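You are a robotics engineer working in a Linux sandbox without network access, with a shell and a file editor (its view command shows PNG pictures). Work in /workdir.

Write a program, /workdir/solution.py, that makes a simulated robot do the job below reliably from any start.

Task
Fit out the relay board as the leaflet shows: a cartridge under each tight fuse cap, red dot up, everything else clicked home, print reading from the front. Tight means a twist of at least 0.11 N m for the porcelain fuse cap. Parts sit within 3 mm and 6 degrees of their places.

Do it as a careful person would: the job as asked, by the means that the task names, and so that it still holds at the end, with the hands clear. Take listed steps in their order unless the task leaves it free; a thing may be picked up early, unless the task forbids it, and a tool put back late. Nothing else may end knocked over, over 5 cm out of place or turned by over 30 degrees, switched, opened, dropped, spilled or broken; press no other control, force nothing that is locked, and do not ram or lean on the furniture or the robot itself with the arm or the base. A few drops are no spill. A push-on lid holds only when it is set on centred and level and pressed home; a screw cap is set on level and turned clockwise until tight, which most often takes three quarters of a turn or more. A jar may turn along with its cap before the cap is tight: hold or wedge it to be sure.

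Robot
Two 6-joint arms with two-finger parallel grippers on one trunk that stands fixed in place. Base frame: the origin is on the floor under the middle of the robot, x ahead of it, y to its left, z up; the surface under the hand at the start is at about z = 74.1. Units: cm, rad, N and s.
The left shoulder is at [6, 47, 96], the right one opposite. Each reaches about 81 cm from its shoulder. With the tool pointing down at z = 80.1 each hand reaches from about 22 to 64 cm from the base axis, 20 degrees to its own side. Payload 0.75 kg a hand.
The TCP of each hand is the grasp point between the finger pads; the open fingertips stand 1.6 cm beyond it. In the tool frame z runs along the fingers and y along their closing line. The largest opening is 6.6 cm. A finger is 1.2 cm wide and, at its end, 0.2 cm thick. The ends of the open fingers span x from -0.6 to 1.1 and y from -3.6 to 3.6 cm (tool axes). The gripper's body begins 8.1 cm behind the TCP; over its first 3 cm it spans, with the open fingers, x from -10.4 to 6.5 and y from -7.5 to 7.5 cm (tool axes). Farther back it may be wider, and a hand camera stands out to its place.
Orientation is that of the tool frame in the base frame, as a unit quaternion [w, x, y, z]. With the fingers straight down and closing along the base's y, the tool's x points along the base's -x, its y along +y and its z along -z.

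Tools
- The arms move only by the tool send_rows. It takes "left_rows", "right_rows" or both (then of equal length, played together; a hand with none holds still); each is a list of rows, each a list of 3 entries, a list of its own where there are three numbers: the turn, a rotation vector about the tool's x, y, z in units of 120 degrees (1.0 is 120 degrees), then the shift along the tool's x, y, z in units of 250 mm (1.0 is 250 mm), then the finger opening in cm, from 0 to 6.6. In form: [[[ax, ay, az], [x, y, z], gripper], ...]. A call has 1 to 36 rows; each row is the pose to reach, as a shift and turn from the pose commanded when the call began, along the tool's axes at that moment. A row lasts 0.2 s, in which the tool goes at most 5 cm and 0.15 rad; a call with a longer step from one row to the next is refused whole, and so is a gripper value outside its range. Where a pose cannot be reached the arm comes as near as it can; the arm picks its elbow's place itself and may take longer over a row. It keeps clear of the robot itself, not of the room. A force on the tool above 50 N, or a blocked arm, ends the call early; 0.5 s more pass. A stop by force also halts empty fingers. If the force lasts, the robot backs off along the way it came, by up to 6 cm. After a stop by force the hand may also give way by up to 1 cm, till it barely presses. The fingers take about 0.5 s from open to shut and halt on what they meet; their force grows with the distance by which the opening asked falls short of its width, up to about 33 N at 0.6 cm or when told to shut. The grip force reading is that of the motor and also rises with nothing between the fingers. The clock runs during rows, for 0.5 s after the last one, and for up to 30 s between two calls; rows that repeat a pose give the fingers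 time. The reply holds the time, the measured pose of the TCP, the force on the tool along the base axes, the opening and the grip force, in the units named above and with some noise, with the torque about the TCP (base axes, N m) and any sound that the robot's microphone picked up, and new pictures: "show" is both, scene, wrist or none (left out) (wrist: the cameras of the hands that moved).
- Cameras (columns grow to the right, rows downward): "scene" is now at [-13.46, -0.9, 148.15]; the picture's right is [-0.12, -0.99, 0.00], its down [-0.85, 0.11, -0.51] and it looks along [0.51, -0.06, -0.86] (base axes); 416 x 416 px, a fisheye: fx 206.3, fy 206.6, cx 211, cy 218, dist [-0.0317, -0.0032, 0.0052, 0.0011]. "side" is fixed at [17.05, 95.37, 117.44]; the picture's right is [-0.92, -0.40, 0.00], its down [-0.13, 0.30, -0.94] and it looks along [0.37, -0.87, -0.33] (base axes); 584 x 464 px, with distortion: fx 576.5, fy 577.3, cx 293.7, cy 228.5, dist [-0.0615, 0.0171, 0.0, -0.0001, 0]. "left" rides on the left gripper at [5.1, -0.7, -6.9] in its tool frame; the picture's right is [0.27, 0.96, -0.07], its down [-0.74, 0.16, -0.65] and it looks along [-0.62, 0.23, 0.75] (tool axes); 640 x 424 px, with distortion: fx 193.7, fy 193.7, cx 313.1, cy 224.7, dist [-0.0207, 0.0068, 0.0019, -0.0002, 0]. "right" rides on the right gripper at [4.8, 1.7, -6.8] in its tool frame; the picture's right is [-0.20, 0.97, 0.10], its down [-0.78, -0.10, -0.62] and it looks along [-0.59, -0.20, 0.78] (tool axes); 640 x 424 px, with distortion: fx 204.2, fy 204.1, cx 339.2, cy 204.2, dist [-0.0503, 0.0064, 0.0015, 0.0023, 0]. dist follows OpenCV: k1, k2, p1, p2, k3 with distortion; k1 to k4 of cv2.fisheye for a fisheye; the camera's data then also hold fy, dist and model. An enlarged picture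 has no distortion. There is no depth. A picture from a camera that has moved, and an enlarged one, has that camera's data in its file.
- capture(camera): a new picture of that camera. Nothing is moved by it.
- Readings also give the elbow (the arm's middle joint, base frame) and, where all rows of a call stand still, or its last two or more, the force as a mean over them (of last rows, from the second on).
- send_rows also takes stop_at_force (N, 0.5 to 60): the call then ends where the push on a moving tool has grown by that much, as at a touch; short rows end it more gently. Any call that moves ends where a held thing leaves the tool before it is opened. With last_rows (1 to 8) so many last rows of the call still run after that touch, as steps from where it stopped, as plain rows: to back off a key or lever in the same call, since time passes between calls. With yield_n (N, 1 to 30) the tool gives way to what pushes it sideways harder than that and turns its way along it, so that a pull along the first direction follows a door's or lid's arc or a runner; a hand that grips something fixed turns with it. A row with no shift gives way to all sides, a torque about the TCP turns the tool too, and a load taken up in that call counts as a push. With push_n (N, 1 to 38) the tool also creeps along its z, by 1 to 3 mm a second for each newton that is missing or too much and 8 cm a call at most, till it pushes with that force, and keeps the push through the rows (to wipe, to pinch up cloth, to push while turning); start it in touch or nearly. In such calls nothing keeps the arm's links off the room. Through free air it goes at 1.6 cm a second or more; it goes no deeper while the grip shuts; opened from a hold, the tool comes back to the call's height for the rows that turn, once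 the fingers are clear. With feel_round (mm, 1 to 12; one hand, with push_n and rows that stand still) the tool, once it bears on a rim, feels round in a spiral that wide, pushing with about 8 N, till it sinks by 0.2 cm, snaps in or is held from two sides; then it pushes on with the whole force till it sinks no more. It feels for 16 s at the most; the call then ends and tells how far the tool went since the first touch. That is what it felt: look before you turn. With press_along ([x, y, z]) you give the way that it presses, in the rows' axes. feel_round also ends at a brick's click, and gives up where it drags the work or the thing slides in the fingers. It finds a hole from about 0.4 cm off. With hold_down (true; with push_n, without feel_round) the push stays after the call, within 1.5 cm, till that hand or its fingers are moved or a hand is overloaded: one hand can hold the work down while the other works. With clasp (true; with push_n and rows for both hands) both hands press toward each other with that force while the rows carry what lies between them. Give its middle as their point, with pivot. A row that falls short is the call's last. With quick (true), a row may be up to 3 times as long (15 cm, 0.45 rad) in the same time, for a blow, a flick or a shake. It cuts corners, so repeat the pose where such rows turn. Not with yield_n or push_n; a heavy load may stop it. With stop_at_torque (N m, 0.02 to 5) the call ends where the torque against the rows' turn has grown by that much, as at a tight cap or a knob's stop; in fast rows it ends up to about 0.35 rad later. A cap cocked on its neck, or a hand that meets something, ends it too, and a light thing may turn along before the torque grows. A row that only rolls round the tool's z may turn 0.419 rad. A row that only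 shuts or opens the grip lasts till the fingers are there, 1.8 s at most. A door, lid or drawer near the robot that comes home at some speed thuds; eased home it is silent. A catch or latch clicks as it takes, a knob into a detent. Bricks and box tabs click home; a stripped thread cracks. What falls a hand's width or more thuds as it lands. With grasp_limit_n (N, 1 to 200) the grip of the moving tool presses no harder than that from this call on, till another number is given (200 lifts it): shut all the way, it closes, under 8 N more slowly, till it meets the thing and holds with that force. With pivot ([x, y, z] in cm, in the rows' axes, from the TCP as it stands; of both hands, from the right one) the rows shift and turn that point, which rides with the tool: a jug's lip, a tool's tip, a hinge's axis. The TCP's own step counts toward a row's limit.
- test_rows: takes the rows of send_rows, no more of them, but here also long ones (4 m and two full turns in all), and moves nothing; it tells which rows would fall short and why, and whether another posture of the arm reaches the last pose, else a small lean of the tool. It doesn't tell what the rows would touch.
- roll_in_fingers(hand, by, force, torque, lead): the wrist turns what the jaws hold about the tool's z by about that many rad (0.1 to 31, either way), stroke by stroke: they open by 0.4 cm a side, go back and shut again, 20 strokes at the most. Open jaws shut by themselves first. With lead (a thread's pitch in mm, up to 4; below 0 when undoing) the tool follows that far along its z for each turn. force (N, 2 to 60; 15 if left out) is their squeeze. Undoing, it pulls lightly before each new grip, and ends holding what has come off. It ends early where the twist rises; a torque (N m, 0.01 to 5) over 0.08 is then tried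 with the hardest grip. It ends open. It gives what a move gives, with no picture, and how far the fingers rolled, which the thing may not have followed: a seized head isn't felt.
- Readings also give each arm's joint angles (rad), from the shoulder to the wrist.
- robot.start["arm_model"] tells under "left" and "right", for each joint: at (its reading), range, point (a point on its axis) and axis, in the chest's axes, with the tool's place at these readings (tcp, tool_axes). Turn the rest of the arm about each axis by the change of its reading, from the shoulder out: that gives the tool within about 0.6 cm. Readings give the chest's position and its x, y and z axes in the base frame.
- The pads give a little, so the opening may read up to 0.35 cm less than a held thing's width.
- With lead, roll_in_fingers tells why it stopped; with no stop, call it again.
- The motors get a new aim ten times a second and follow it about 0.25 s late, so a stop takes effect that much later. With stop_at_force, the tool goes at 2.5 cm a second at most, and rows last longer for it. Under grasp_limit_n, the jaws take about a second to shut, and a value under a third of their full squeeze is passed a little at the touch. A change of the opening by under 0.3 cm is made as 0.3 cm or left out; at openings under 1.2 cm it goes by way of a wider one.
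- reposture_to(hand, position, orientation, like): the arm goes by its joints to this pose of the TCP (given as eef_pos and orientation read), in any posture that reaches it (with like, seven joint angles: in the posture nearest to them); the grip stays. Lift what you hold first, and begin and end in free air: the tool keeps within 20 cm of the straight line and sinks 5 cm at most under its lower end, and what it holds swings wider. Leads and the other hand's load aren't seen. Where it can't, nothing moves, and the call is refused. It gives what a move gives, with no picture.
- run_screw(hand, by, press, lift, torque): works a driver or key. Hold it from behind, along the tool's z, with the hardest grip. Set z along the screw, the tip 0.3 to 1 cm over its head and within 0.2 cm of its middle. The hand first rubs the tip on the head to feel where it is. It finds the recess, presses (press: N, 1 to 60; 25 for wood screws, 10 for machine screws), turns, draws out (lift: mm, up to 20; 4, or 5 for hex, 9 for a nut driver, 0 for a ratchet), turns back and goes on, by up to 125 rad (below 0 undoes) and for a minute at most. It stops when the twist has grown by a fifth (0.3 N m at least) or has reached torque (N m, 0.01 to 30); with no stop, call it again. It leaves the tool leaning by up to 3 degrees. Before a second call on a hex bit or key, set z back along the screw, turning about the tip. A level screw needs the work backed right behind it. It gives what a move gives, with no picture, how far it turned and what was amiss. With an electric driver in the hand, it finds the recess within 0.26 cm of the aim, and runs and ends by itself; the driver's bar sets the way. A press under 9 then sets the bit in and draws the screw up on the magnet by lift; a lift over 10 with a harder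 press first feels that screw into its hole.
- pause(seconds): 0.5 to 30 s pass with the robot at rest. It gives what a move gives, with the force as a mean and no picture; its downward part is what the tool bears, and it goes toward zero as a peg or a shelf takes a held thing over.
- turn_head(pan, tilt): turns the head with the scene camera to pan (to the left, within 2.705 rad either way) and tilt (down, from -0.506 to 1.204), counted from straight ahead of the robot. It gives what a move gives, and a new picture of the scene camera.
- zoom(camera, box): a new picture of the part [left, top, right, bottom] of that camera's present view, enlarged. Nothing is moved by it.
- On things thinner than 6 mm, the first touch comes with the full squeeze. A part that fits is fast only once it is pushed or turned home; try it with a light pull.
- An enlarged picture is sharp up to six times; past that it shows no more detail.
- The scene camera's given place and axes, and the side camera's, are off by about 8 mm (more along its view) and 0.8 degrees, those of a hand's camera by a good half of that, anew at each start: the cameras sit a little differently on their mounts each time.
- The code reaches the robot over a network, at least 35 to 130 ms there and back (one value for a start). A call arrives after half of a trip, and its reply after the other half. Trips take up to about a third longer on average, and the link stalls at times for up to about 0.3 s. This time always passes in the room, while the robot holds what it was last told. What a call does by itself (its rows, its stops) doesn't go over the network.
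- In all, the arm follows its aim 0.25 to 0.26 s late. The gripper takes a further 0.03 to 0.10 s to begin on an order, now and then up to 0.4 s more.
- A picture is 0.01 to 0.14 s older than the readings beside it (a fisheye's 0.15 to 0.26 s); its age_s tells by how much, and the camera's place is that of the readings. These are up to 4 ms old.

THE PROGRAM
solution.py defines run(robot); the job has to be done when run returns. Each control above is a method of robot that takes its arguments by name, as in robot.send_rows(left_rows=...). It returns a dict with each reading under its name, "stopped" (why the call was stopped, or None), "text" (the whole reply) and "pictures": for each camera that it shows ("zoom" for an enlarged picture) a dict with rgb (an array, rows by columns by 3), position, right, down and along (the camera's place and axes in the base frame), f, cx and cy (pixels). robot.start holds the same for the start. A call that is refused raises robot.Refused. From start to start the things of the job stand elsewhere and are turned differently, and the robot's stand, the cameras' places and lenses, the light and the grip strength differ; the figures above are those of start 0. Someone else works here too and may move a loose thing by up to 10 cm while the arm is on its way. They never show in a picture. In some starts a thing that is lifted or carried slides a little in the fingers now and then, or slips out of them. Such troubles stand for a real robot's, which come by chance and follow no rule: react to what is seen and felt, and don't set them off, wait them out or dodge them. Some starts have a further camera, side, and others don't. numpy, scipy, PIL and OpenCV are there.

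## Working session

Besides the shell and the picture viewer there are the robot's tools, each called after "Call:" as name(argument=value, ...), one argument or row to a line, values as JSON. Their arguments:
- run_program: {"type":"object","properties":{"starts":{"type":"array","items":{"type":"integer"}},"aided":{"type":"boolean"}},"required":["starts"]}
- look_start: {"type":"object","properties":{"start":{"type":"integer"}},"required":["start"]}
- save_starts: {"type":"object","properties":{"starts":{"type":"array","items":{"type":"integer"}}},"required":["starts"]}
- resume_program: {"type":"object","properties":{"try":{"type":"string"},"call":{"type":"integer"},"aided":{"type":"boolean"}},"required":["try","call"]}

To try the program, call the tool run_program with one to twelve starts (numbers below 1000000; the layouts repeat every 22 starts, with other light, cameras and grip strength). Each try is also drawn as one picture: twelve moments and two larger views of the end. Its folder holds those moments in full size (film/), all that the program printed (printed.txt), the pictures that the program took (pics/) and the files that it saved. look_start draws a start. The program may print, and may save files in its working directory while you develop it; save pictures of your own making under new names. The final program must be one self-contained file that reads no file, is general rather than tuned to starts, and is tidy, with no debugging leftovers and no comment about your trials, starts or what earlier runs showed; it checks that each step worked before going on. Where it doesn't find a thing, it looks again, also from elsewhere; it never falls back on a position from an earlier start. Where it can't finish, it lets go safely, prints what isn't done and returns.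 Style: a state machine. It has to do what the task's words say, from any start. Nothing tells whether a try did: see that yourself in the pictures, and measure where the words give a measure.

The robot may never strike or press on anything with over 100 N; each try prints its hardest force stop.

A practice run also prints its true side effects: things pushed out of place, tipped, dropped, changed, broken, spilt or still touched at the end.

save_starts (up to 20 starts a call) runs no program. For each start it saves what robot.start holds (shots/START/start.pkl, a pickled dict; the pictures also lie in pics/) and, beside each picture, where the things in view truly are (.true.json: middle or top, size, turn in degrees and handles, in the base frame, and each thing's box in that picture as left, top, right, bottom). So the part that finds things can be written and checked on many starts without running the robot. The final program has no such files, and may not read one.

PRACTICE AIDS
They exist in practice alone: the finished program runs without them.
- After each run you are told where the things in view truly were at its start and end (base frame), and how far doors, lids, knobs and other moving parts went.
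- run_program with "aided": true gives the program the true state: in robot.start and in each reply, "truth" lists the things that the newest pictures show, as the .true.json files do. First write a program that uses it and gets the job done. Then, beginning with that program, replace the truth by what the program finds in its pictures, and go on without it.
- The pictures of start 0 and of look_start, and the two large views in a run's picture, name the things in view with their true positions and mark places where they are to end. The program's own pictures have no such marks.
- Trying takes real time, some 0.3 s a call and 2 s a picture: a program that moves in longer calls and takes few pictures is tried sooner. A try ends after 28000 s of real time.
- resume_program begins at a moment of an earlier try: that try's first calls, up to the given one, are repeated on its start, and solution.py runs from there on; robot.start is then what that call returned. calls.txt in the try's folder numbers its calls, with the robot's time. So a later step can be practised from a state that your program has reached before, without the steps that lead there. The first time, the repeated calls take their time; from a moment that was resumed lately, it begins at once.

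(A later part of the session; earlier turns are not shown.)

```bash
cd /workdir && cat src/g_plan.py
```

```text
# --------------------------------------------------------------------------- planning

def hand_pose(point, yaw, tilt=0):
    """The tool at a point, its fingers leaning by `tilt` degrees towards the bearing `yaw`."""
    return pose(point, (0, 0, yaw * DEG)) @ turn(y=np.pi - tilt * DEG)


# The hand comes at a part from this far back, and its bodies are drawn out by as much.
HOVER = 5.5
GRIPPER_BODY = np.concatenate([lattice((-3.5, -7.5, -12 - HOVER), (3.5, 7.5, -8.1), 3.2),
                               lattice((-10.4, -3, -12 - HOVER), (-5.5, 3, -8.1), 3.2),
                               lattice((-3.5, -3.5, -22 - HOVER), (3.5, 3.5, -22), 6)])
CAMERA_BODY = lattice((-1.1, -1.1, -1.1 - HOVER), (1.1,) * 3, 2)
FINGER_ROOM, LEAST_WRIST_BEND = 0.4, 0.3
DETOUR = 3.0  # the cost of setting a part down and taking it anew
STAGING_SPOTS = [(x, y) for y in (0, 6, -6, 12, -12, 18, -18, 24, -24, 30) for x in (32, 27)] + [(38, -18), (38, 30)]


@functools.lru_cache(maxsize=None)
def finger_points(opening):
    points = []
    for z in np.r_[np.arange(1.6, -3.7, -0.525), -4.3, -4.9, -5.9, -7.0]:
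        back, front, _, outer = (np.interp(z, np.array(FINGER)[:, 0], column) for column in np.array(FINGER).T[1:])
        points += [(x, side * (opening / 2 + outer), z) for x in np.linspace(back, front, 4) for side in (-1, 1)]
    return np.array(points)


def body_points(arm):
    return np.r_[GRIPPER_BODY, CAMERA_BODY + arm.eye[:3, 3]]


@dataclasses.dataclass(eq=False)
class Grasp:
    arm: Arm
    pose: np.ndarray  # of the tool, in the part's axes
    width: float
    cost: float
    slack: float = 0.0  # how much wider the part is between the fingers till they have turned it straight

    @property
    def opening(self):
        return self.width + 2 * FINGER_ROOM

    @property
    def direction(self):
        return self.arm, self.pose[:3, :3].tobytes()


@dataclasses.dataclass(eq=False)
class Move:
    """Taking a part to a goal. It is taken at the turn `spin`: one of its symmetry, or one that the fingers give it."""
    part: Part
    grasp: Grasp
    spin: np.ndarray
    goal: np.ndarray
    cost: float
    purpose: str = "stage"

    @property
    def start(self):
        return self.part.place @ self.spin @ self.grasp.pose


def cheapest(moves):
    """The best of some moves; None if none of them can be made."""
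    return min((move for move in moves if move and np.isfinite(move.cost)), key=lambda move: move.cost, default=None)


def grasps_of(holds, tilts, arms, scale, tilt_cost=1):
    """All grasps at some holds. Those from which the camera sees the part's side cost least."""
    grasps = []
    for arm, hold, tilt in itertools.product(arms, holds, tilts):
        pads = turn(z=hold.yaw * DEG) @ hand_pose((hold.along * scale, 0, hold.height * scale), 0, tilt)
        cost = hold.cost + tilt_cost * ((tilt - 10) / (35 if tilt > 10 else 20)) ** 2 + max(hold.width - 4.5, 0)
        grasps.append(Grasp(arm, pads @ pose(-PAD), hold.width * scale, cost))
    return grasps


def side_grasps(kind, tilts, arms, scale):
    """Grasps all over a part's sides, for one that has fallen."""
    shape, holds = kind.shape, [dataclasses.replace(hold, cost=0.5) for hold in kind.holds[:4]]
    sides = shape.points[shape.points[:, 1] > shape.high[1] - 0.11, 2] / scale
    low, high, farthest = (-0.2, 1.25, 3.0) if kind.is_slender else (sides.min() + 0.45, sides.max() - 0.25, 1.3)
    for hold, along, up in itertools.product(kind.holds[:4], (0, -1, 1), (0, 0.35, 0.7, 1)):
        room = 0.5 if kind.is_round else np.clip(shape.high[int(hold.yaw % 180 > 0)] / scale - 0.5, 0.5, farthest)
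        cost = abs(along) + 5 * (up - 0.55) ** 2
        holds.append(Hold(hold.yaw, hold.width, along * room, low + up * (high - low), cost))
    return grasps_of(holds, tilts, arms, scale, 0)


def end_grasps(shape, arms):
    """Grasps on the foot and the top of a part that lies on its side."""
    return [Grasp(arm, pose(shape.middle, (0, 0, roll * DEG)) @ turn(x=side * np.pi / 2) @ pose(-PAD - (0, 0, 0.3)),
                  shape.high[2], 3.0) for arm, roll, side in itertools.product(arms, range(0, 360, 15), (-1, 1))]


def strain(arm, tool, opening, obstacles):
    """How awkward a pose of the hand is, by reach and by room; infinite where it cannot be taken."""
    if abs(tool[2, 1]) > 0.7 or tool[2, 2] > 0 or opening > OPEN:
        return np.inf
    joints, stretch = arm.backward(tool), norm(arm.wrist(tool))
    if joints is None or stretch > STRETCH - 0.5 or arm.backward(arm.within_reach(tool @ shift(z=-HOVER))) is None:
        return np.inf
    margin = min(np.abs(joints - JOINT_RANGE).min(), joints[4] - LEAST_WRIST_BEND)
    fingers = obstacles.clearance(apply(tool, finger_points(round(opening, 1))), 1.0)
    body = obstacles.clearance(apply(tool, body_points(arm)), 1.8) if fingers > 0.1 else 0
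    if body < 0.3 or margin < 0.035:
        return np.inf
    excesses = [(stretch - 55.5) / 2, (0.2 - margin) / 0.12, (0.9 - fingers) / 0.4, (1.8 - body) / 0.7]
    excesses += [2 - norm((tool - mishap) / (0.3, 0.3, 0.3, 1.2)) for mishap in obstacles.mishaps]
    return (np.maximum(excesses, 0) ** 2).sum()


def rate(grasp, kind, place, obstacles):
    """The strain of a grasp on a part at some pose, and the turn of the part's symmetry that it is least at."""
    strains = [strain(grasp.arm, place @ spin @ grasp.pose, grasp.opening, obstacles) for spin in kind.spins]
    return min(strains), kind.spins[np.argmin(strains)]


def ranked(grasps, ratings):
    """(cost, grasp, spin) of rated grasps, the best first."""
    return sorted(((grasp.cost + cost, grasp, spin) for grasp, (cost, spin) in zip(grasps, ratings)), key=first)


def best_picks(part, grasps, obstacles):
    return ranked(grasps, [rate(grasp, part.kind, part.place, obstacles) for grasp in grasps])


def askew_picks(part, arms, obstacles):
    """(cost, grasp, spin) of grasps that meet the faces of a wedged box askew, and turn it straight as they shut."""
    shape = part.kind.shape
    skin = lattice(shape.low, shape.high, 0.2)
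    for yaw, tilt, roll in itertools.product(range(0, 360, 10), range(-30, 46, 15), (-20, -10, 0, 10, 20)):
        middle = inv(part.place) @ hand_pose(part.middle, yaw, tilt) @ turn(x=roll * DEG)
        face = np.sign(middle[:3, 1]) * (np.abs(middle[:3, 1]) > np.cos(35 * DEG))
        width, skew = abs(face @ (shape.high - shape.low)), np.cross(middle[:3, 1], face)
        for along, back in itertools.product((0, -0.6, 0.6), (0, 0.45, 0.85)) if width else ():
            x, y, z = apply(inv(middle), skin).T
            across = y[(np.abs(x - along) < 0.7) & (z + back < 0.9)]
            pads = middle @ shift(along, (across.min() + across.max()) / 2, -back)
            offset = (pads[:3, 3] - shape.middle) * (face == 0)
            straight = pose(shape.middle + offset, unit(skew) * np.arcsin(norm(skew))) @ pose(-pads[:3, 3]) @ pads
            slack, tool = max(np.ptp(across) - width - FINGER_ROOM, 0), part.place @ pads @ pose(-PAD)
            for arm in arms if (np.abs(offset) < np.maximum(shape.high - shape.middle - 0.2, 0.9)).all() else ():
                grasp = Grasp(arm, straight @ pose(-PAD), width, 2 + 20 * skew @ skew + 2 * offset @ offset, slack)
                yield grasp.cost + strain(arm, tool, grasp.opening + slack, obstacles), grasp, pads @ inv(straight)


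def suited(picks, kind, rest):
    """The best of some ranked grasps that clear the table with the part at rest on it, two from each direction."""
    directions = collections.defaultdict(list)
    for cost, grasp, spin in itertools.takewhile(lambda pick: np.isfinite(pick[0]), picks):
        tips = finger_points(round(grasp.opening, 1))
        if any(tool[2, 2] < -0.4 and abs(tool[2, 1]) < 0.3 and apply(tool, tips)[:, 2].min() > 0.1
               for tool in rest @ np.array(kind.spins) @ grasp.pose):
            directions[grasp.direction].append((cost, grasp, spin))
    return sorted((pick for picks in directions.values() for pick in picks[:2]), key=first)[:30]


def move_to(spot, part, picks, obstacles):
    """The cheapest way to take a part to a spot with one of some ranked grasps."""
    rated = [(cost, grasp, spin, *rate(grasp, part.kind, spot, obstacles)) for cost, grasp, spin in picks]
    impossible = np.inf, None, None, 0, np.eye(4)
    cost, grasp, spin, more, end = min(rated, key=lambda option: option[0] + option[3], default=impossible)
    return Move(part, grasp, spin, spot @ end, cost + more)


def stroke_range(grasp, place, obstacles):
    """The cost of screwing a cap with this grasp, and the turns about its axis that a stroke goes from and to."""
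    yaws = np.arange(0, 360, 5) * DEG
    strains = [strain(grasp.arm, place @ turn(z=yaw) @ grasp.pose, grasp.opening, obstacles) for yaw in yaws] * 2
    return min((max(strains[end:end + steps + 1]) + 60 / steps, yaws[end] + yaws[steps], yaws[end])
               for end in range(len(yaws)) for steps in range(4, 25))


def free_spots(kind, rests, obstacles):
    """Poses in which a part can be set down: in front of the board, or beside it if there is little room."""
    hull, spots = kind.shape.hull(), []
    for rest in rests:
        for yaw in kind.yaws(rest, 30):
            places = (pose((x, y, obstacles.table), (0, 0, yaw)) @ rest for x, y in STAGING_SPOTS)
            free = (spot for spot in places if obstacles.clearance(apply(shift(z=1.5) @ spot, hull)) > 1.2)
            spots += itertools.islice(free, 12)
    return spots


def detours(part, picks, sequels, rest, obstacles):
    """Moves to free spots; each costs as well what the best of some grasps for its sequel does."""
    for spot in free_spots(part.kind, [rest], obstacles):
        move = move_to(spot, part, picks, obstacles)
        if np.isfinite(move.cost):
            yield dataclasses.replace(move, cost=DETOUR + move.cost / 2 + move_to(spot, part, sequels, obstacles).cost)


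def tippings(part, picks, sequels, obstacles):
    """Moves that stand a flat part on an edge, leaning so that it tips onto a free spot when it is let go."""
    picks = {grasp.direction: (cost, grasp, spin) for cost, grasp, spin in picks[::-1] if np.isfinite(cost)}.values()
    for spot in free_spots(part.kind, [np.eye(4)], obstacles):
        sequel = move_to(spot, part, sequels, obstacles).cost
        for lean, axis in itertools.product((40, 60, 70), ((1, 0, 0), (-1, 0, 0), (0, 1, 0), (0, -1, 0))):
            edge = part.kind.shape.high * np.cross(axis, (0, 0, 1))
            move = move_to(spot @ pose(edge, lean * DEG * np.array(axis)) @ pose(-edge), part, picks, obstacles)
            yield dataclasses.replace(move, cost=move.cost + sequel + lean * norm(edge) / 60, purpose="tip")


def plan_drag(arms, part, obstacles):
    """Hooking the fingertips over the far edge of a part and drawing it within reach; None if that is no help."""
    arm = min(arms, key=lambda arm: norm(arm.shoulder - part.middle))
    inward, shape = (arm.shoulder - part.middle) * [1, 1, 0], part.kind.shape
    if norm(inward) < 56.5:
        return None
    hull = apply(part.place, shape.hull())
    outline = np.c_[hull[:, :2], np.maximum(hull[:, 2], hull[:, 2].min() + 0.8)]
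    ways = [apply(turn(z=veer), unit(inward)) * (norm(inward) - 53.5) / np.cos(1.2 * veer)
            for veer in np.array([0, -12, 12, -24, 24, -36, 36]) * DEG]
    room, way = max(((min(obstacles.clearance(outline + share * way, 0.7) for share in (0.25, 0.5, 0.75, 1)), way)
                     for way in ways), key=first)
    edge = ((shape.high - shape.middle) / np.maximum(np.abs(unit(inward) @ part.place[:3, :3]), 0.01)).min()
    bearing, opening, moves = np.arctan2(-inward[1], -inward[0]) / DEG, 2.5 if part.kind.is_slender else 1.3, []
    for (rank, beyond), tilt in itertools.product(enumerate((1.0, 0.6, 0.3, -edge)), range(10, 61, 2)):
        top = np.r_[part.middle[:2], hull[:, 2].max()] - unit(inward) * (edge + beyond)
        start, end = (hand_pose(point, bearing, lean) @ shift(-FINGER[-1][2], 0, -FINGER[-1][0])
                      for point, lean in ((top, tilt), (top + way, max(tilt - 1.5 * norm(way), 10))))
        touch = Grasp(arm, inv(part.place) @ start, opening, 10 + 2 * rank ** 2 + (tilt / 20) ** 2)
        cost = sum(strain(arm, between(start, end, share), touch.width, obstacles) for share in np.linspace(0, 1, 5))
        moves.append(Move(part, touch, np.eye(4), end @ inv(touch.pose), touch.cost + cost, "drag"))
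    return cheapest(moves) if room > (-1 if part.kind.is_slender else 0) else None


def plan_righting(bench, arms, part):
    """Standing a fallen part up, or laying it on a side where that can be done; else getting it into the open."""
    kind, obstacles = part.kind, bench.obstacles(part)
    upright, *sides, top = kind.rests()
    grasps = side_grasps(kind, range(-175, 180, 10), arms, bench.scale) + end_grasps(kind.shape, arms)
    picks, stands = best_picks(part, grasps, obstacles), free_spots(kind, [upright], obstacles)
    if picks[0][0] > 2 * DETOUR and not kind.is_round:
        picks = sorted([*picks, *askew_picks(part, arms, obstacles)], key=first)
    standing = suited(picks, kind, upright)
    moves = [move_to(spot, part, standing, obstacles) for spot in stands]
    if kind.is_slender and not cheapest(moves):
        sequels = [(0, grasp, None) for grasp in grasps_of(kind.holds[:1], [0], arms, bench.scale)]
        moves += tippings(part, picks, sequels, obstacles)
    elif not kind.is_slender and all(move.cost > 2 * DETOUR for move in moves):
        grasps = side_grasps(kind, (-55, -45, -35, 35, 45, 55), arms, bench.scale)
        costs = [min([np.inf] + [rate(grasp, kind, spot, obstacles)[0] for spot in stands[::5]]) for grasp in grasps]
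        sequels = ranked(grasps, [(cost, None) for cost in costs])
        for rest in sides:
            moves += detours(part, suited(picks, kind, rest), suited(sequels, kind, rest), rest, obstacles)
    if not cheapest(moves) and part.place[2, 2] < 0:
        sequels = [(grasp.cost, grasp, None) for grasp in side_grasps(kind, (-135, 135), arms, bench.scale)]
        moves += detours(part, suited(picks, kind, top), suited(sequels, kind, top), top, obstacles)
    return cheapest(moves) or plan_drag(arms, part, obstacles)


def plan_clearing(bench, arms, part):
    """Taking the nearest loose part that can be taken away from one that it may be hemming in."""
    neighbours = [(Obstacles([other.thing], -np.inf).clearance(apply(part.place, part.kind.shape.hull()), 6), other)
                  for other in bench.parts if other is not part and not other.seat]
    for distance, other in sorted(neighbours, key=first):
        if distance < 6 and other.has_fallen:
            yield plan_righting(bench, arms, other)
        elif distance < 6:
            obstacles = bench.obstacles(other)
            picks = best_picks(other, grasps_of(other.kind.holds, range(-40, 61, 10), arms, bench.scale), obstacles)
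            spots = free_spots(other.kind, [np.eye(4)], obstacles)
            yield cheapest(move_to(spot, other, picks[:20], obstacles)
                           for spot in spots if norm(spot[:3, 3] - part.middle) > 14)


def plan_move(bench, arms, part, seat):
    """The best next move of a part: to its seat, or to a spot from which it can be taken anew."""
    if part.has_fallen:
        return plan_righting(bench, arms, part)
    kind, obstacles, home = part.kind, bench.obstacles(part), bench.on_board(seat, part.kind.home)
    grasps = grasps_of(kind.holds, range(-70, 71, 5), arms, bench.scale)
    picks = [rate(grasp, kind, part.place, obstacles) for grasp in grasps]
    if kind.fastening == "thread":
        ends = [(cost, turn(z=start)) for cost, start, _ in (stroke_range(grasp, home, obstacles) for grasp in grasps)]
    else:
        ends = [rate(grasp, kind, home, obstacles) for grasp in grasps]
    is_in_seat = norm((part.place - home)[:2, 3]) < 0.5
    if kind.is_round and is_in_seat:
        picks = [(cost, turn(z=yaw_of(inv(part.place) @ home)) @ spin) for cost, spin in ends]
    moves = [Move(part, grasp, pick[1], home @ end[1], grasp.cost + pick[0] / 2 + end[0], "fit")
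             for grasp, pick, end in zip(grasps, picks, ends)]
    picks, ends = ranked(grasps, picks)[:16], ranked(grasps, ends)[:6]
    if picks[0][0] > (4.5 if kind.is_slender else 30) and not is_in_seat and (drag := plan_drag(arms, part, obstacles)):
        return drag
    if min(move.cost for move in moves) > DETOUR + ends[0][0] + picks[0][0] / 2 and not is_in_seat:
        moves += detours(part, picks, ends, np.eye(4), obstacles)
    return cheapest(moves)


def plan_look(arms, point, distance, obstacles, views=()):
    """The cost, the arm and the tool's pose for a look at a point from above, from another side than some views."""
    options, sides = [], [unit(view.camera[:3, 3] - point) for view in views]
    for arm, yaw, tilt in itertools.product(arms, range(0, 360, 20), range(-60, 46, 15)):
        tool = hand_pose(point, yaw, tilt) @ pose(-apply(arm.eye, distance * unit(np.array([0, -0.3, 1]))))
        side = unit((tool @ arm.eye)[:3, 3] - point)
        cost = 6 * (1 - side[2]) + sum(8 * max(1 - norm(side - other), 0) ** 2 for other in sides)
        options.append((cost + strain(arm, tool, OPEN, obstacles) / 2, arm, tool))
    return min(options, key=first)


def route(arm, goal, obstacles, load=np.zeros((0, 3))):
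    """Joints that take the hand, and the points of its load, up, across and down to a pose."""
    points = np.r_[body_points(arm), finger_points(round(max(arm.width, arm.opening), 1)), load]
    routes = []
    for level in obstacles.table + np.arange(10, 30, 3):
        start, end = (arm.within_reach(shift(z=max(level - tool[2, 3], 0)) @ tool) for tool in (arm.tool, goal))
        up, down = arm.line(arm.tool, start), arm.line(end, goal)
        across = np.linspace(up[-1], down[0], int(4 * rows_between(start, end)) + 2)
        room = min(obstacles.clearance(apply(arm.forward(joints), points)) for joints in across)
        routes.append((room, [*up, *across, *down]))
        if room > 2.0:
            break
    return max(routes, key=first)[1]
```

```bash
cd /workdir && cat src/f_bench.py
```

```text
# --------------------------------------------------------------------------- the bench

@dataclasses.dataclass
class Hold:
    """A place for the pads on a part: their bearing in degrees, their distance, how far off its middle and how high."""
    yaw: float
    width: float
    along: float
    height: float
    cost: float = 0.0


@dataclasses.dataclass(eq=False)
class Kind:
    """A kind of part. Heights are those of its foot over the board's plate."""
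    name: str
    make: object
    seats: list
    entry: float  # where it meets its socket
    home: float  # where it ends
    stiff: float  # how much of the way to there takes force, at the most
    holds: list
    sides: int = 1  # in how many turns about its axis it is the same
    fastening: str = "click"
    shape: Shape = None

    @property
    def is_slender(self):
        return self.shape.radius > 6

    @property
    def handicap(self):
        """How much better a match has to be, since any straight edge is rather like a slender part."""
        return 0.25 * self.is_slender

    @property
    def is_round(self):
        return self.sides > 4

    def spins(self):
        return [turn(z=2 * np.pi * i / self.sides) for i in range(self.sides)]

    def yaws(self, place, step):
        """The turns about the vertical that make a difference to a part in this pose."""
        return np.arange(0, 360 / (self.sides if abs(place[2, 2]) > 0.99 else 1), step) * DEG

    def attitudes(self):
        """Turns about its middle that leave none of its possible ones more than a few degrees off."""
        ups = unit(lattice((-1, -1, -1), (1, 1, 1), 0.6))
        if self.is_round:
            ups = ups[(ups[:, 1] == 0) & (ups[:, 0] >= 0)]
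        elif self.is_slender:
            ups = unit(ups[(ups[:, 1] >= 0) & (np.abs(ups[:, 0]) < 0.71)] * (0.5, 1, 1))
        tips = [turn(y=-np.arccos(z)) @ turn(z=-np.arctan2(y, x)) @ pose(-self.shape.middle) for x, y, z in ups]
        return [turn(z=yaw) @ tip for tip in tips for yaw in self.yaws(tip, 9 if self.is_slender else 22.5)]

    def rests(self):
        """How it can rest on the table: upright, on a side, on its top."""
        tips = [turn(y=np.pi / 2), turn(y=-np.pi / 2), turn(x=np.pi / 2), turn(x=-np.pi / 2)]
        tips = tips[:1] if self.is_round else tips[3:] if self.is_slender else tips
        tips = [tip @ pose(-self.shape.middle) for tip in (*tips, turn(x=np.pi))]
        return [np.eye(4)] + [shift(z=-apply(tip, self.shape.points)[:, 2].min()) @ tip for tip in tips]


def by_faces(width, depth, *heights, along=(0,), cost=0):
    """Holds on opposite faces of a box, the best first."""
    return [Hold(yaw, depth if yaw % 180 == 0 else width, offset, height, cost + 0.4 * rank)
            for rank, (offset, height) in enumerate(itertools.product(along, heights)) for yaw in (0, 90, 180, 270)]


def by_corners(width, depth, height):
    """Holds on opposite upright edges of a box, for a seat that no hand reaches squarely."""
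    skew = np.arctan2(depth, width) / DEG
    return [Hold(yaw + side * skew, np.hypot(width, depth), 0, height, 1.0) for yaw in (90, 270) for side in (-1, 1)]


def kit():
    """The kinds of parts in the leaflet's order."""
    relay_holds, cover_holds = by_faces(2.09, 2.69, 3.1), by_faces(14.2, 3.09, 1.25, along=(0, -1.5, 1.5))[::4]
    return [
        Kind("fuse cartridge", cartridge_shape, FUSE_SEATS[::-1], 1.9, 0.8, 1.3,
             [Hold(0, 2.1, 0, 4.2)], 24, "friction"),
        Kind("fuse cap", cap_shape, FUSE_SEATS[::-1], 5.8, 2.3, THREAD_LENGTH, [Hold(0, 3.36, 0, 2.9)], 24, "thread"),
        Kind("contact block", contact_block_shape, [CONTACTOR_SEAT], 6.9, 6.2, 0.4,
             by_faces(4.37, 4.5, 1.6, 2.3, 3.0) + by_corners(4.38, 1.93, 3.55)),
        Kind("timer", timer_shape, TIMER_SEATS, 2.1, 1.0, 0.65,
             by_faces(3.96, 4.96, 4.9, 4.0) + by_faces(3.96, 4.96, 5.1, along=(-1.3,), cost=3.2)),
        Kind("blue relay", lambda: relay_shape(BLUE), RELAY_SEATS[::3], 1.9, 1.0, 0.6, relay_holds),
        Kind("orange relay", lambda: relay_shape(ORANGE), RELAY_SEATS[1:3], 1.9, 1.0, 0.6, relay_holds),
        Kind("duct cover", cover_shape, COVER_SEATS, 3.4, 1.95, 0.22, cover_holds, 2),
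        Kind("green terminal block", lambda: terminal_shape(4, GREEN), TERMINAL_SEATS[:1], 1.4, 0.4, 0.6,
             by_faces(4.04, 1.78, 2.3)),
        Kind("orange terminal block", lambda: terminal_shape(3, ORANGE), TERMINAL_SEATS[1:], 1.4, 0.4, 0.6,
             by_faces(3.04, 1.78, 2.3)),
    ]


@dataclasses.dataclass(eq=False)
class Part:
    kind: Kind
    place: np.ndarray
    seat: tuple = None
    examinations: int = 0  # how often it was found here in views from several sides

    @property
    def thing(self):
        return self.kind.shape, self.place

    @property
    def middle(self):
        return apply(self.place, self.kind.shape.middle)

    @property
    def has_fallen(self):
        return lean_of(self.place) > 25 * DEG

    def is_near(self, place):
        change = to_vector(inv(self.place) @ place)
        return norm(change[:3]) < 0.8 and norm(change[3:]) < 7 * DEG


# Scores of a match, which go up to 2.
FEEBLE, LIKELY, CERTAIN, CLEAR = 0.8, 1.0, 1.22, 1.3
SEARCH_RADIUS = 3.3
CELLS, CELL_RADIUS = list(itertools.product(range(27, 80, 14), range(-33, 55, 14))), 10


def recognise(view, kind, place, reach, others):
    """Looks for a part near a pose, at any turn about the vertical: the score and pose of the best match."""
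    shape = kind.shape
    density = min(view.focal / norm((place - view.camera)[:3, 3]), 45 / shape.radius)
    yaws = kind.yaws(place, 7.5 if kind.is_slender else 15)

    def match(guess, reaches):
        near = view.towards(apply(guess, shape.middle), density, shape.radius + 1.5)
        doubt = spread((0.5, 0.5, 0.01), (0.1, 0.1, 10 if len(yaws) > 1 else 0.1), shape.level(guess))
        fit, share = fit_edges([near], shape, guess, guess, doubt, others, reaches)
        return share + locate(view, shape, fit, 0.3, [0], others, density)[0][0], fit

    sectors = np.array_split(yaws - yaws[len(yaws) // 2], 4 if yaws[-1] > np.pi else 1)
    guesses = [locate(view, shape, place, reach, sector, others, 0.6 * density)[0][1] for sector in sectors]
    return max(match(place, (8, 4, 2)), *(match(guess, (4, 2)) for guess in guesses), key=first)


def identify(views, kind, points, others, table):
    """Looks for a part in any attitude, with its middle near one of some points, in views from several sides."""
    def weighed(score, place):
        return score + 0.25 * min(solids.clearance(apply(place, core), 0.0) + 0.1, 0), place

    def leads(matches, count):
        places, apart = [], (0.7, 0.7, 0.7, shape.radius / 2)
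        for _, place in sorted(matches, key=first, reverse=True):
            if len(places) < count and all(norm((place - other) / apart) > 1 for other in places):
                places.append(place)
        return places

    shape, middle, solids = kind.shape, np.mean(points, 0), Obstacles(others, table)
    grid = middle + np.mgrid[-9:9:0.3, -9:9:0.3, -6:6:0.3].reshape(3, -1).T
    points = grid[(norm(grid[:, None] - points, axis=2).min(1) < SEARCH_RADIUS) & (grid[:, 2] > table)]
    core, radius = shape.hull(0.7), norm(points - middle, axis=1).max() + shape.radius + 0.5
    nears = [close_up(view, middle, 18 / shape.radius ** 0.8, radius, others) for view in views]
    nears, matches = [(near, hidden, near.pixels(points[None])) for near, hidden in nears], []
    for attitude in kind.attitudes():
        scores = sum(sample(likeness_map(near, shape, pose(middle) @ attitude, hidden, ()), pixels)[0]
                     for near, hidden, pixels in nears) / len(nears)
        matches.append(weighed(2 * scores.max(), pose(points[scores.argmax()]) @ attitude))
    matches = [weighed(*confirm(views, shape, place, others)) for place in leads(matches, 40)]
    steps = [pose(shape.middle, 0.25 * axis) @ pose(-shape.middle) for axis in (np.zeros(3), *np.eye(3), *-np.eye(3))]
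    steps += [shift(along) for along in np.arange(-3, 3.1, 0.75) if kind.is_slender]
    matches += [weighed(*confirm(views, shape, place @ step, others)) for place in leads(matches, 3) for step in steps]
    return max(matches, key=first)


def confirm(views, shape, guess, others, freedom=1.0):
    """Fits a shape to views from any sides: its mean score in them, and its pose."""
    middle, axes = apply(guess, shape.middle), shape.level(guess)
    densities = [min(view.focal / norm(middle - view.camera[:3, 3]), 45 / shape.radius) for view in views]
    nears = [view.towards(middle, density, shape.radius + 1.5) for view, density in zip(views, densities)]
    place, _ = fit_edges(nears, shape, guess, guess, spread(0.5 * freedom, 12 * freedom ** 2, axes), others, (8, 5, 3))
    scores = [fit_edges([near], shape, place, place, spread(0.1, 1, axes), others, (3,))[1]
              + locate(view, shape, place, 0.3, [0], others, density)[0][0]
              for view, near, density in zip(views, nears, densities)]
    return (np.mean(scores) + np.median(scores)) / 2, place


def redness(view, place, shape):
    """How much redder the middle of a part's top is than grey, and than the rest of that top."""
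    rings = np.array([view.pixels(apply(place, disc(radius, shape.high[2]))) for radius in (0.2, 0.7)])
    colours = np.log(sample(view.rgb, rings) + 12)
    middle, rest = colours[..., 0] - colours[..., 1]
    return middle.max() - max(np.percentile(rest, 75), 0)


def dot_on_top(view, place, part):
    """A cartridge's pose, turned end for end if need be: by an end that is in view, else as it was known to lie."""
    shape = part.kind.shape
    ways = [place, place @ pose(2 * shape.middle, (np.pi, 0, 0))]
    for way, other in (ways, ways[::-1]):
        if (inv(way) @ view.camera)[2, 3] > shape.high[2] + 2:
            return way if redness(view, way, shape) > 0.12 else other
    return max(ways, key=lambda way: way[:3, 2] @ part.place[:3, 2])


def covered(view, things):
    """The pixels on and closely around some things."""
    return cv2.dilate((Drawing(view, things).owner >= 0).view(np.uint8), np.ones((5, 5))) > 0


class Obstacles:
    """The table, some things' blocks, and the poses of the tool at which something has gone wrong."""

    def __init__(self, things, table, mishaps=()):
        solids = np.concatenate([shape.solids for shape, _ in things])
        places = np.array([place @ pose(solid[:3]) for shape, place in things for solid in shape.solids])
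        self.table, self.axes, self.middles = table, places[:, :3, :3], places[:, None, :3, 3]
        self.halves, self.radii, self.mishaps = solids[:, None, 3:6], solids[:, None, 6], mishaps

    def distances(self, points, which=np.s_[:]):
        gaps = np.abs((points - self.middles[which]) @ self.axes[which]) - self.halves[which]
        x, y = gaps[..., 0] + self.radii[which], gaps[..., 1] + self.radii[which]
        return outside(outside(x, y) - self.radii[which], gaps[..., 2])

    def clearance(self, points, enough=3.0):
        """The least distance from any of the points to anything, up to `enough`."""
        middle = points.mean(0, keepdims=True)
        near = self.distances(middle)[:, 0] < norm(points - middle, axis=1).max() + enough
        return min(self.distances(points, near).min(initial=enough), points[:, 2].min() - self.table)


def outside(a, b):
    """The distance to a corner's region, from the distances to its two sides; below 0 inside it."""
    return np.where((a > 0) & (b > 0), np.sqrt(a * a + b * b), np.maximum(a, b))


class Bench:
    """What is known of the board and the parts."""

    def __init__(self):
        self.kinds, self.parts, self.board_sightings, self.finger_sightings = kit(), [], [], []
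        self.board = pose((51, 5, 75.3), (0, 0, -np.pi / 2))
        self.tiles = self.map = self.bare_map = None  # the scene camera's pictures: the last, joined, and without parts
        self.clutter, self.mishaps, self.lost_at = [], [], {}
        self.resize(1.0)

    def resize(self, scale):
        self.scale, self.board_shape = scale, board_shape().finish(scale)
        for kind in self.kinds:
            kind.shape = kind.make().finish(scale)

    @property
    def table(self):
        return self.board[2, 3] - PLATE_HEIGHT * self.scale

    def on_board(self, seat, height):
        return self.board @ shift(*np.r_[seat, height] * self.scale)

    def off_board(self, point):
        """How far a point lies outside the board's plate."""
        return (np.abs(apply(inv(self.board), point))[..., :2] - np.multiply(PLATE_SIZE, self.scale / 2)).max(-1)

    def things(self, without=None):
        return [part.thing for part in self.parts if part is not without]

    def scene(self, without=None):
        return [(self.board_shape, self.board), *self.things(without)]

    def find_board(self, view):
        """Searches a wide picture of the bench for the board; says whether it is there."""
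        outward = self.board[:3, 3] - view.camera[:3, 3]
        matches = [locate(view, self.board_shape, shift(*outward * farther) @ self.board, 18,
                          np.arange(-16, 17, 4) * DEG, density=2)[0] for farther in (-0.06, 0, 0.06)]
        guess, doubt = max(matches, key=first)[1], spread(4, (1, 1, 5))
        place = match_patches(view, self.board_shape, guess, guess, doubt, (), 14, 12)
        place, share = fit_edges([view], self.board_shape, place, guess, doubt, reaches=(4, 2))
        if share < 0.4:
            return False
        outward = place[:3, 3] - view.camera[:3, 3]
        nearer = (self.board[2, 3] - view.camera[2, 3]) / outward[2]
        self.board = pose(view.camera[:3, 3] + nearer * outward, (0, 0, yaw_of(place)))
        self.resize(self.scale * nearer)
        return True

    def sight_fingers(self, arm):
        """Measures where a hand camera really sits, by the fingers that it shows."""
        view, (shape, tool) = arm.look(arm.tool[:3, 3], 5), arm.fingers()
        doubt = spread((0.4, 0.4, 0.7), 0.3, arm.eye)
        place, share = max((fit_edges([view], shape, shift(*view.camera[:3, 2] * farther) @ tool, tool, doubt,
                                      reaches=(30, 20, 10, 4)) for farther in (-1, 0, 1)), key=second)
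        if share > 0.35:
            self.finger_sightings.append((arm, apply(inv(tool @ arm.eye) @ place, PAD)))
            arm.eye = shift(*(PAD - apply(inv(tool) @ place, PAD))) @ arm.eye
        return share > 0.35

    def sight_board(self, arm):
        """Measures the board with a hand camera, and with it the errors of that arm."""
        view, shape, place, others = arm.look(), self.board_shape, self.board, [arm.fingers()]
        doubt = spread(1.5, 4, inv(place) @ view.camera)
        for half, reach in ((14, 20), (10, 6)):
            place = match_patches(view.reduced(2), shape, place, self.board, doubt, others, half, reach)
        place, share = fit_edges([view], shape, place, self.board, doubt, others, (6, 3))
        if share > 0.45:
            seen = inv(arm.tool @ arm.eye) @ place
            seen[:3, 3] /= self.scale
            self.board_sightings.append((arm, arm.joints, seen))
            self.calibrate()
        return share > 0.45

    def calibrate(self):
        """Fits the board's pose and size, and each arm's joint offsets, camera mount and lean, to all sightings."""
        arms = list(dict.fromkeys(arm for arm, _, _ in self.board_sightings))
        usual = np.r_[np.array([0.4, 0.4, 0.4, 3, 3, 3]) * DEG, 0.35, 0.35, 0.6, np.full(5, 0.4 * DEG)]
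        former = np.r_[self.board[:3, 3], yaw_of(self.board), self.scale]

        def softened(miss):
            return miss / (1 + miss @ miss / 12) ** 0.25

        def misfit(values):
            self.board = pose(values[:3], (0, 0, values[3]))
            misses = [(values[:5] - former) / (2, 2, 0.7, 2 * DEG, 0.03)]
            for arm, errors in zip(arms, values[5:].reshape(len(arms), -1)):
                arm.offsets, arm.eye = errors[:6], arm.told_eye @ from_vector(errors[6:12])
                arm.lean = pose(arm.shoulder, (*errors[12:], 0)) @ pose(-arm.shoulder)
                misses.append(errors / usual)
            for arm, joints, seen in self.board_sightings:
                expected = inv(arm.forward(joints) @ arm.eye) @ self.board
                expected[:3, 3] /= values[4]
                misses.append(softened(to_vector(seen @ inv(expected)) / np.repeat([0.04, 0.12 * DEG], 3)))
            misses += [softened((apply(arm.eye, seen) - PAD) / 0.03) for arm, seen in self.finger_sightings]
            return np.concatenate(misses)

        start = [np.r_[arm.offsets, to_vector(inv(arm.told_eye) @ arm.eye), to_vector(arm.lean)[3:5]] for arm in arms]
        values = least_squares(misfit, np.concatenate([former, *start]), x_scale="jac", max_nfev=12).x
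        misfit(values)
        self.resize(values[4])

    def find_parts(self, views, kind, spots, leads, others):
        """Searches the cells around some poses for one kind, following so many leads: the matches, the best first."""
        def is_new(place):
            return all(norm((place - other)[:3, 3]) > 2.5 or norm((place - other)[2]) > 0.5 for other in places)

        shape, matches, places = kind.shape, [], []
        step, density = (12, 2.5) if kind.is_slender else (20, 4.5)
        for spot in spots:
            view, yaws = best_view(views, spot[:3, 3]), kind.yaws(spot, step)
            if view.inside(view.pixels(spot[:3, 3]), -60):
                matches += locate(view, shape, spot, CELL_RADIUS, yaws, others, density, 2 + leads // 5)
        for _, place in sorted(matches, key=first, reverse=True):
            if len(places) < leads and is_new(place) and self.has_room(kind, place):
                places.append(place)
        return sorted((recognise(best_view(views, place[:3, 3]), kind, place, 0.6 * shape.radius, others)
                       for place in places), key=first, reverse=True)

    def has_room(self, kind, place):
        return Obstacles(self.scene(), self.table).clearance(apply(place, kind.shape.hull(0.7))) > -0.2 and all(
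            norm(apply(place, kind.shape.middle) - part.middle) > 1.5 for part in self.parts)

    def forget(self, part):
        self.lost_at[part.kind] = part.middle
        self.parts.remove(part)

    def take_stock(self, views):
        """Forgets the parts that are no longer at their place on the mat, and finds those that stand on it."""
        self.tiles = views
        for part in [part for part in self.parts if self.off_board(part.middle) > 0 and not part.examinations]:
            score, place = recognise(best_view(views, part.middle), part.kind, part.place, 1.5, self.scene(part))
            if score < CERTAIN - 0.14 * part.is_near(place):
                self.forget(part)
            elif not part.is_near(place):
                part.place = place
        spots = [shift(x, y, self.table) for x, y in CELLS if self.off_board((x, y, self.table)) > -7]
        for leads, kind in itertools.product((8, 30), self.kinds):
            for score, place in self.find_parts(views, kind, spots, leads, self.things()) if self.missing(kind) else ():
                if score > CERTAIN + kind.handicap and self.missing(kind) and self.has_room(kind, place):
                    self.parts.append(Part(kind, place))
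        self.map = view = from_above(views, self.table)
        if not self.bare_map:
            parts = covered(view, self.things()).view(np.uint8)
            bare = cv2.inpaint(view.rgb.astype(np.uint8), parts, 3, cv2.INPAINT_TELEA)
            self.bare_map = View(bare, view.focal, view.centre, view.camera)
        self.map_clutter()

    def changes(self):
        """Where the bench looks otherwise than it should: for each patch, the points at which a part may lie."""
        change = np.log(self.map.rgb + 12) - np.log(self.bare_map.rgb + 12)
        change -= np.median(change, (0, 1))
        differs = (norm(np.diff(change), axis=2) > 0.22) | (np.abs(change.mean(2)) > 0.35)
        differs &= self.map.off_mat() & ~covered(self.map, [TRUNK, *self.things()])
        patches = cv2.dilate(cv2.erode(differs.view(np.uint8), np.ones((3, 3))), np.ones((7, 7)))
        _, _, sizes, middles = cv2.connectedComponentsWithStats(patches)
        for index in 1 + np.argsort(-sizes[1:, cv2.CC_STAT_AREA])[:5]:
            points = [self.map.onto(middles[index], (0, 0, self.table + height)) for height in (1.5, 3.3, 5.1, 6.9)]
            yield [point for point in points if point is points[0] or self.off_board(point) < 2]

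    def open_seats(self, kind):
        return [seat for seat in kind.seats if not any(part.kind is kind and part.seat == seat for part in self.parts)]

    def loose(self, kind):
        return [part for part in self.parts if part.kind is kind and not part.seat]

    def missing(self, kind):
        return len(kind.seats) - sum(part.kind is kind for part in self.parts)

    def map_clutter(self):
        """Puts blocks where anything else stands on the mat. What reaches far back is a leaflet, which leans."""
        view, loose = self.map, [part.thing for part in self.parts if not part.seat]
        known = covered(view, [TRUNK, (self.board_shape, self.board), *loose])
        foreign = (view.off_mat() & self.bare_map.off_mat() & ~known).astype(np.float32)
        foreign = cv2.morphologyEx(foreign, cv2.MORPH_OPEN, cv2.getStructuringElement(cv2.MORPH_ELLIPSE, (11, 11)))
        x, y, z = view.camera[:3, 3]
        distances, self.clutter = np.arange(36, 120, 0.25), []
        for bearing in np.arange(-50, 54, 1.4) * DEG:
            ray = pose((x, y, self.table), (0, 0, bearing))
            taken = sample(foreign, view.pixels(apply(ray, np.outer(distances, (1, 0, 0))))[None])[0] > 0.5
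            for near, far in distances[np.diff(np.r_[False, taken[:-1], False])].reshape(-1, 2):
                if far - near > 7 and apply(ray, (near, 0, 0))[0] > self.board[0, 3] + 12:
                    self.clutter.append((block(4, 2, 30), ray @ shift(near) @ turn(y=20 * DEG) @ shift(2)))
                elif far - near > 2.2:
                    depth, height = 0.6 * (far - near), min(0.6 * (z - self.table) * (1 - near / far), 6)
                    self.clutter.append((block(depth, 1.6, height), ray @ shift(near + depth / 2)))

    def obstacles(self, without=None):
        return Obstacles([TRUNK, *self.clutter, *self.scene(without)], self.table, self.mishaps)

    def anchor(self, views):
        """Corrects the given pose of pictures from one viewpoint by where they show the board."""
        central, shape = best_view(views, self.board[:3, 3]), self.board_shape
        doubt = spread(1.5, 1.2, inv(self.board) @ central.camera)
        place = match_patches(central.reduced(2), shape, self.board, self.board, doubt, self.things(), 14, 24)
        place = match_patches(central, shape, place, self.board, doubt, self.things(), 14, 8)
        place, _ = fit_edges(views, shape, place, self.board, doubt, self.things(), (4, 2))
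        for view in views:
            view.camera = self.board @ inv(place) @ view.camera
```

```bash
cd /workdir && cat tmp/mont.py && ls runs/036_start59/pics/*.png | sed 's/.*\///' | sort -n | tail -110 | tr '\n' ' '; sed -n 800,872p runs/036_start59/calls.txt | tr '\n' ';'
```

```text
import cv2,sys,numpy as np
# mont.py out cols scale files...
out,cols,sc=sys.argv[1],int(sys.argv[2]),float(sys.argv[3])
ims=[cv2.imread(f) for f in sys.argv[4:]]
ims=[cv2.resize(i,None,fx=sc,fy=sc,interpolation=cv2.INTER_CUBIC if sc>1 else cv2.INTER_AREA) for i in ims]
h=max(i.shape[0] for i in ims);w=max(i.shape[1] for i in ims)
M=np.zeros((h*((len(ims)+cols-1)//cols),w*cols,3),np.uint8)
for k,(i,f) in enumerate(zip(ims,sys.argv[4:])):
    cv2.putText(i,f.split('/')[-1][:-4],(2,12),0,0.45,(0,255,255),1)
    M[k//cols*h:k//cols*h+i.shape[0],k%cols*w:k%cols*w+i.shape[1]]=i
cv2.imwrite(out,M)
700_zoom.png 701_zoom.png 726_zoom.png 727_zoom.png 729_zoom.png 737_zoom.png 739_zoom.png 740_zoom.png 754_zoom.png 755_zoom.png 757_zoom.png 765_zoom.png 767_zoom.png 768_zoom.png 779_zoom.png 780_zoom.png 784_zoom.png 791_zoom.png 793_zoom.png 801_zoom.png 815_zoom.png 817_zoom.png 818_zoom.png 831_zoom.png 832_zoom.png 835_zoom.png 853_zoom.png 855_zoom.png 863_zoom.png 873_zoom.png 875_zoom.png 876_zoom.png 898_zoom.png 899_zoom.png 902_zoom.png 904_zoom.png 907_zoom.png 910_zoom.png 911_zoom.png 912_zoom.png 913_zoom.png 914_zoom.png 915_zoom.png 916_zoom.png 917_zoom.png 918_zoom.png 919_zoom.png 921_zoom.png 924_zoom.png 927_zoom.png 930_zoom.png 934_zoom.png 937_zoom.png 940_zoom.png 942_zoom.png 946_zoom.png 954_zoom.png 956_zoom.png 964_zoom.png 965_zoom.png 966_zoom.png 967_zoom.png 968_zoom.png 969_zoom.png 970_zoom.png 971_zoom.png 972_zoom.png 973_zoom.png 975_zoom.png 977_zoom.png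 981_zoom.png 984_zoom.png 987_zoom.png 989_zoom.png 992_zoom.png 995_zoom.png 997_zoom.png 998_zoom.png 999_zoom.png 1000_zoom.png 1001_zoom.png 1002_zoom.png 1003_zoom.png 1004_zoom.png 1005_zoom.png 1006_zoom.png 1008_zoom.png 1010_zoom.png 1012_zoom.png 1013_zoom.png 1014_zoom.png 1015_zoom.png 1016_zoom.png 1017_zoom.png 1018_zoom.png 1019_zoom.png 1020_zoom.png 1021_zoom.png 1023_zoom.png 1034_zoom.png 1036_zoom.png 1037_zoom.png 1051_zoom.png 1052_zoom.png 1055_zoom.png 1064_zoom.png 1066_zoom.png 1067_zoom.png 1082_zoom.png 1083_zoom.png 800 1528.3 s send_rows;801 1530.2 s send_rows;802 1532.4 s send_rows;803 1539.6 s send_rows;804 1545.9 s send_rows;805 1546.0 s zoom;806 1547.7 s send_rows;807 1549.3 s send_rows;808 1551.0 s send_rows;809 1551.8 s send_rows;810 1552.6 s send_rows;811 1553.4 s send_rows;812 1554.8 s send_rows;813 1561.3 s send_rows;814 1561.4 s zoom;815 1563.3 s send_rows;816 1563.5 s zoom;817 1563.8 s zoom;818 1564.7 s send_rows;819 1565.5 s send_rows;820 1566.4 s send_rows;821 1567.2 s send_rows;822 1568.0 s send_rows;823 1568.8 s send_rows;824 1569.7 s send_rows;825 1570.5 s send_rows;826 1571.3 s send_rows;827 1572.1 s send_rows;828 1572.9 s send_rows;829 1574.1 s send_rows;830 1575.3 s send_rows;831 1577.0 s send_rows;832 1578.6 s send_rows;833 1580.2 s send_rows;834 1581.8 s send_rows;835 1583.6 s send_rows;836 1585.9 s send_rows;837 1587.7 s send_rows;838 1588.9 s send_rows;839 1589.0 s zoom;840 1589.2 s zoom;841 1594.8 s send_rows;842 1600.9 s send_rows;843 1601.0 s zoom;844 1608.9 s send_rows;845 1609.0 s zoom;846 1613.6 s send_rows;847 1617.8 s send_rows;848 1617.9 s zoom;849 1653.3 s send_rows;850 1653.4 s zoom;851 1653.5 s zoom;852 1653.6 s zoom;853 1653.7 s zoom;854 1653.8 s zoom;855 1654.0 s zoom;856 1654.1 s zoom;857 1654.3 s zoom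;858 1654.5 s zoom;859 1654.6 s zoom;860 1671.3 s send_rows;861 1671.4 s zoom;862 1676.7 s send_rows;863 1683.5 s send_rows;864 1683.5 s zoom;865 1720.0 s send_rows;866 1725.3 s send_rows;867 1725.4 s zoom;868 1730.1 s send_rows;869 1734.8 s send_rows;870 1734.8 s zoom;871 1770.2 s send_rows;872 1775.7 s send_rows;
```

```bash
cd /workdir && P=runs/036_start59/pics && python tmp/mont.py tmp/m.png 5 0.45 $(for n in 902 904 907 921 924 927 930 934 937 940 942 946 954 956 975 977 981 984 987 989 992 995 1008 1010 1023; do echo $P/${n}_zoom.png; done) && python tmp/mont.py tmp/m2.png 4 0.55 $(for n in 1023 1034 1036 1037 1051 1052 1055 1064 1066 1067 1082 1083; do echo $P/${n}_zoom.png; done) && python -c "
import cv2;print(cv2.imread('tmp/m.png').shape,cv2.imread('tmp/m2.png').shape)"
```

```text
(950, 1440, 3) (696, 1408, 3)
```

View /workdir/tmp/m.png

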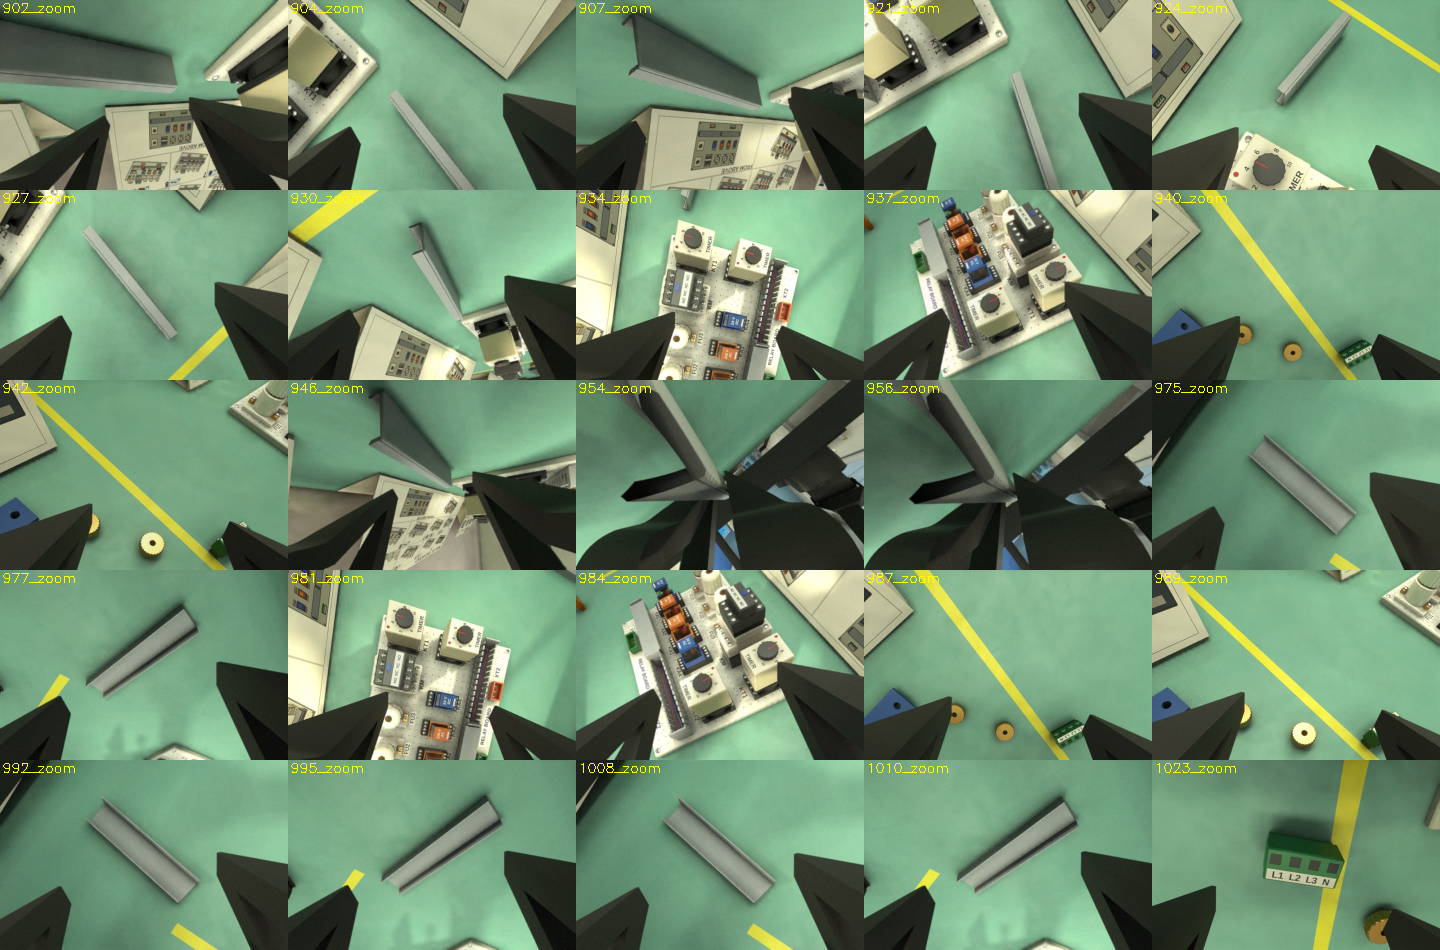

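```bash
cd /workdir && cat > tmp/q1.py <<'E'
import cv2,glob,numpy as np,sys
fs=sorted(glob.glob('runs/036_start59/film/*.png'))
ims=[]
for f in fs:
    i=cv2.imread(f);print(f,i.shape)
    h,w=i.shape[:2]
    c=cv2.resize(i[int(h*.36):int(h*.70),int(w*.35):int(w*.80)],None,fx=2.4*416/w,fy=2.4*416/w,interpolation=cv2.INTER_CUBIC)
    cv2.putText(c,f.split('/')[-1],(2,14),0,.5,(0,0,255),1);ims.append(c)
cv2.imwrite('tmp/m.png',np.vstack([np.hstack(ims[k:k+3]) for k in range(0,12,3)]))
E
python tmp/q1.py | head -3; python - <<'E'
import sys;sys.path.insert(0,'/workdir/dev')
from lib import *
for t in truth0(15):
    if 'duct' in t['name']: print(t)
E
```

```text
runs/036_start59/film/00_0s.png (400, 640, 3)
runs/036_start59/film/01_49s.png (400, 640, 3)
runs/036_start59/film/02_141s.png (400, 640, 3)
{'name': 'duct cover', 'centre': [59.3, -18.7, 74.8], 'size': [13.6, 3.0, 1.1], 'yaw': -96.0, 'tilt': 0, 'foot_top_z': [74.2, 75.4], 'box': [-13, 120, 83, 160]}
```

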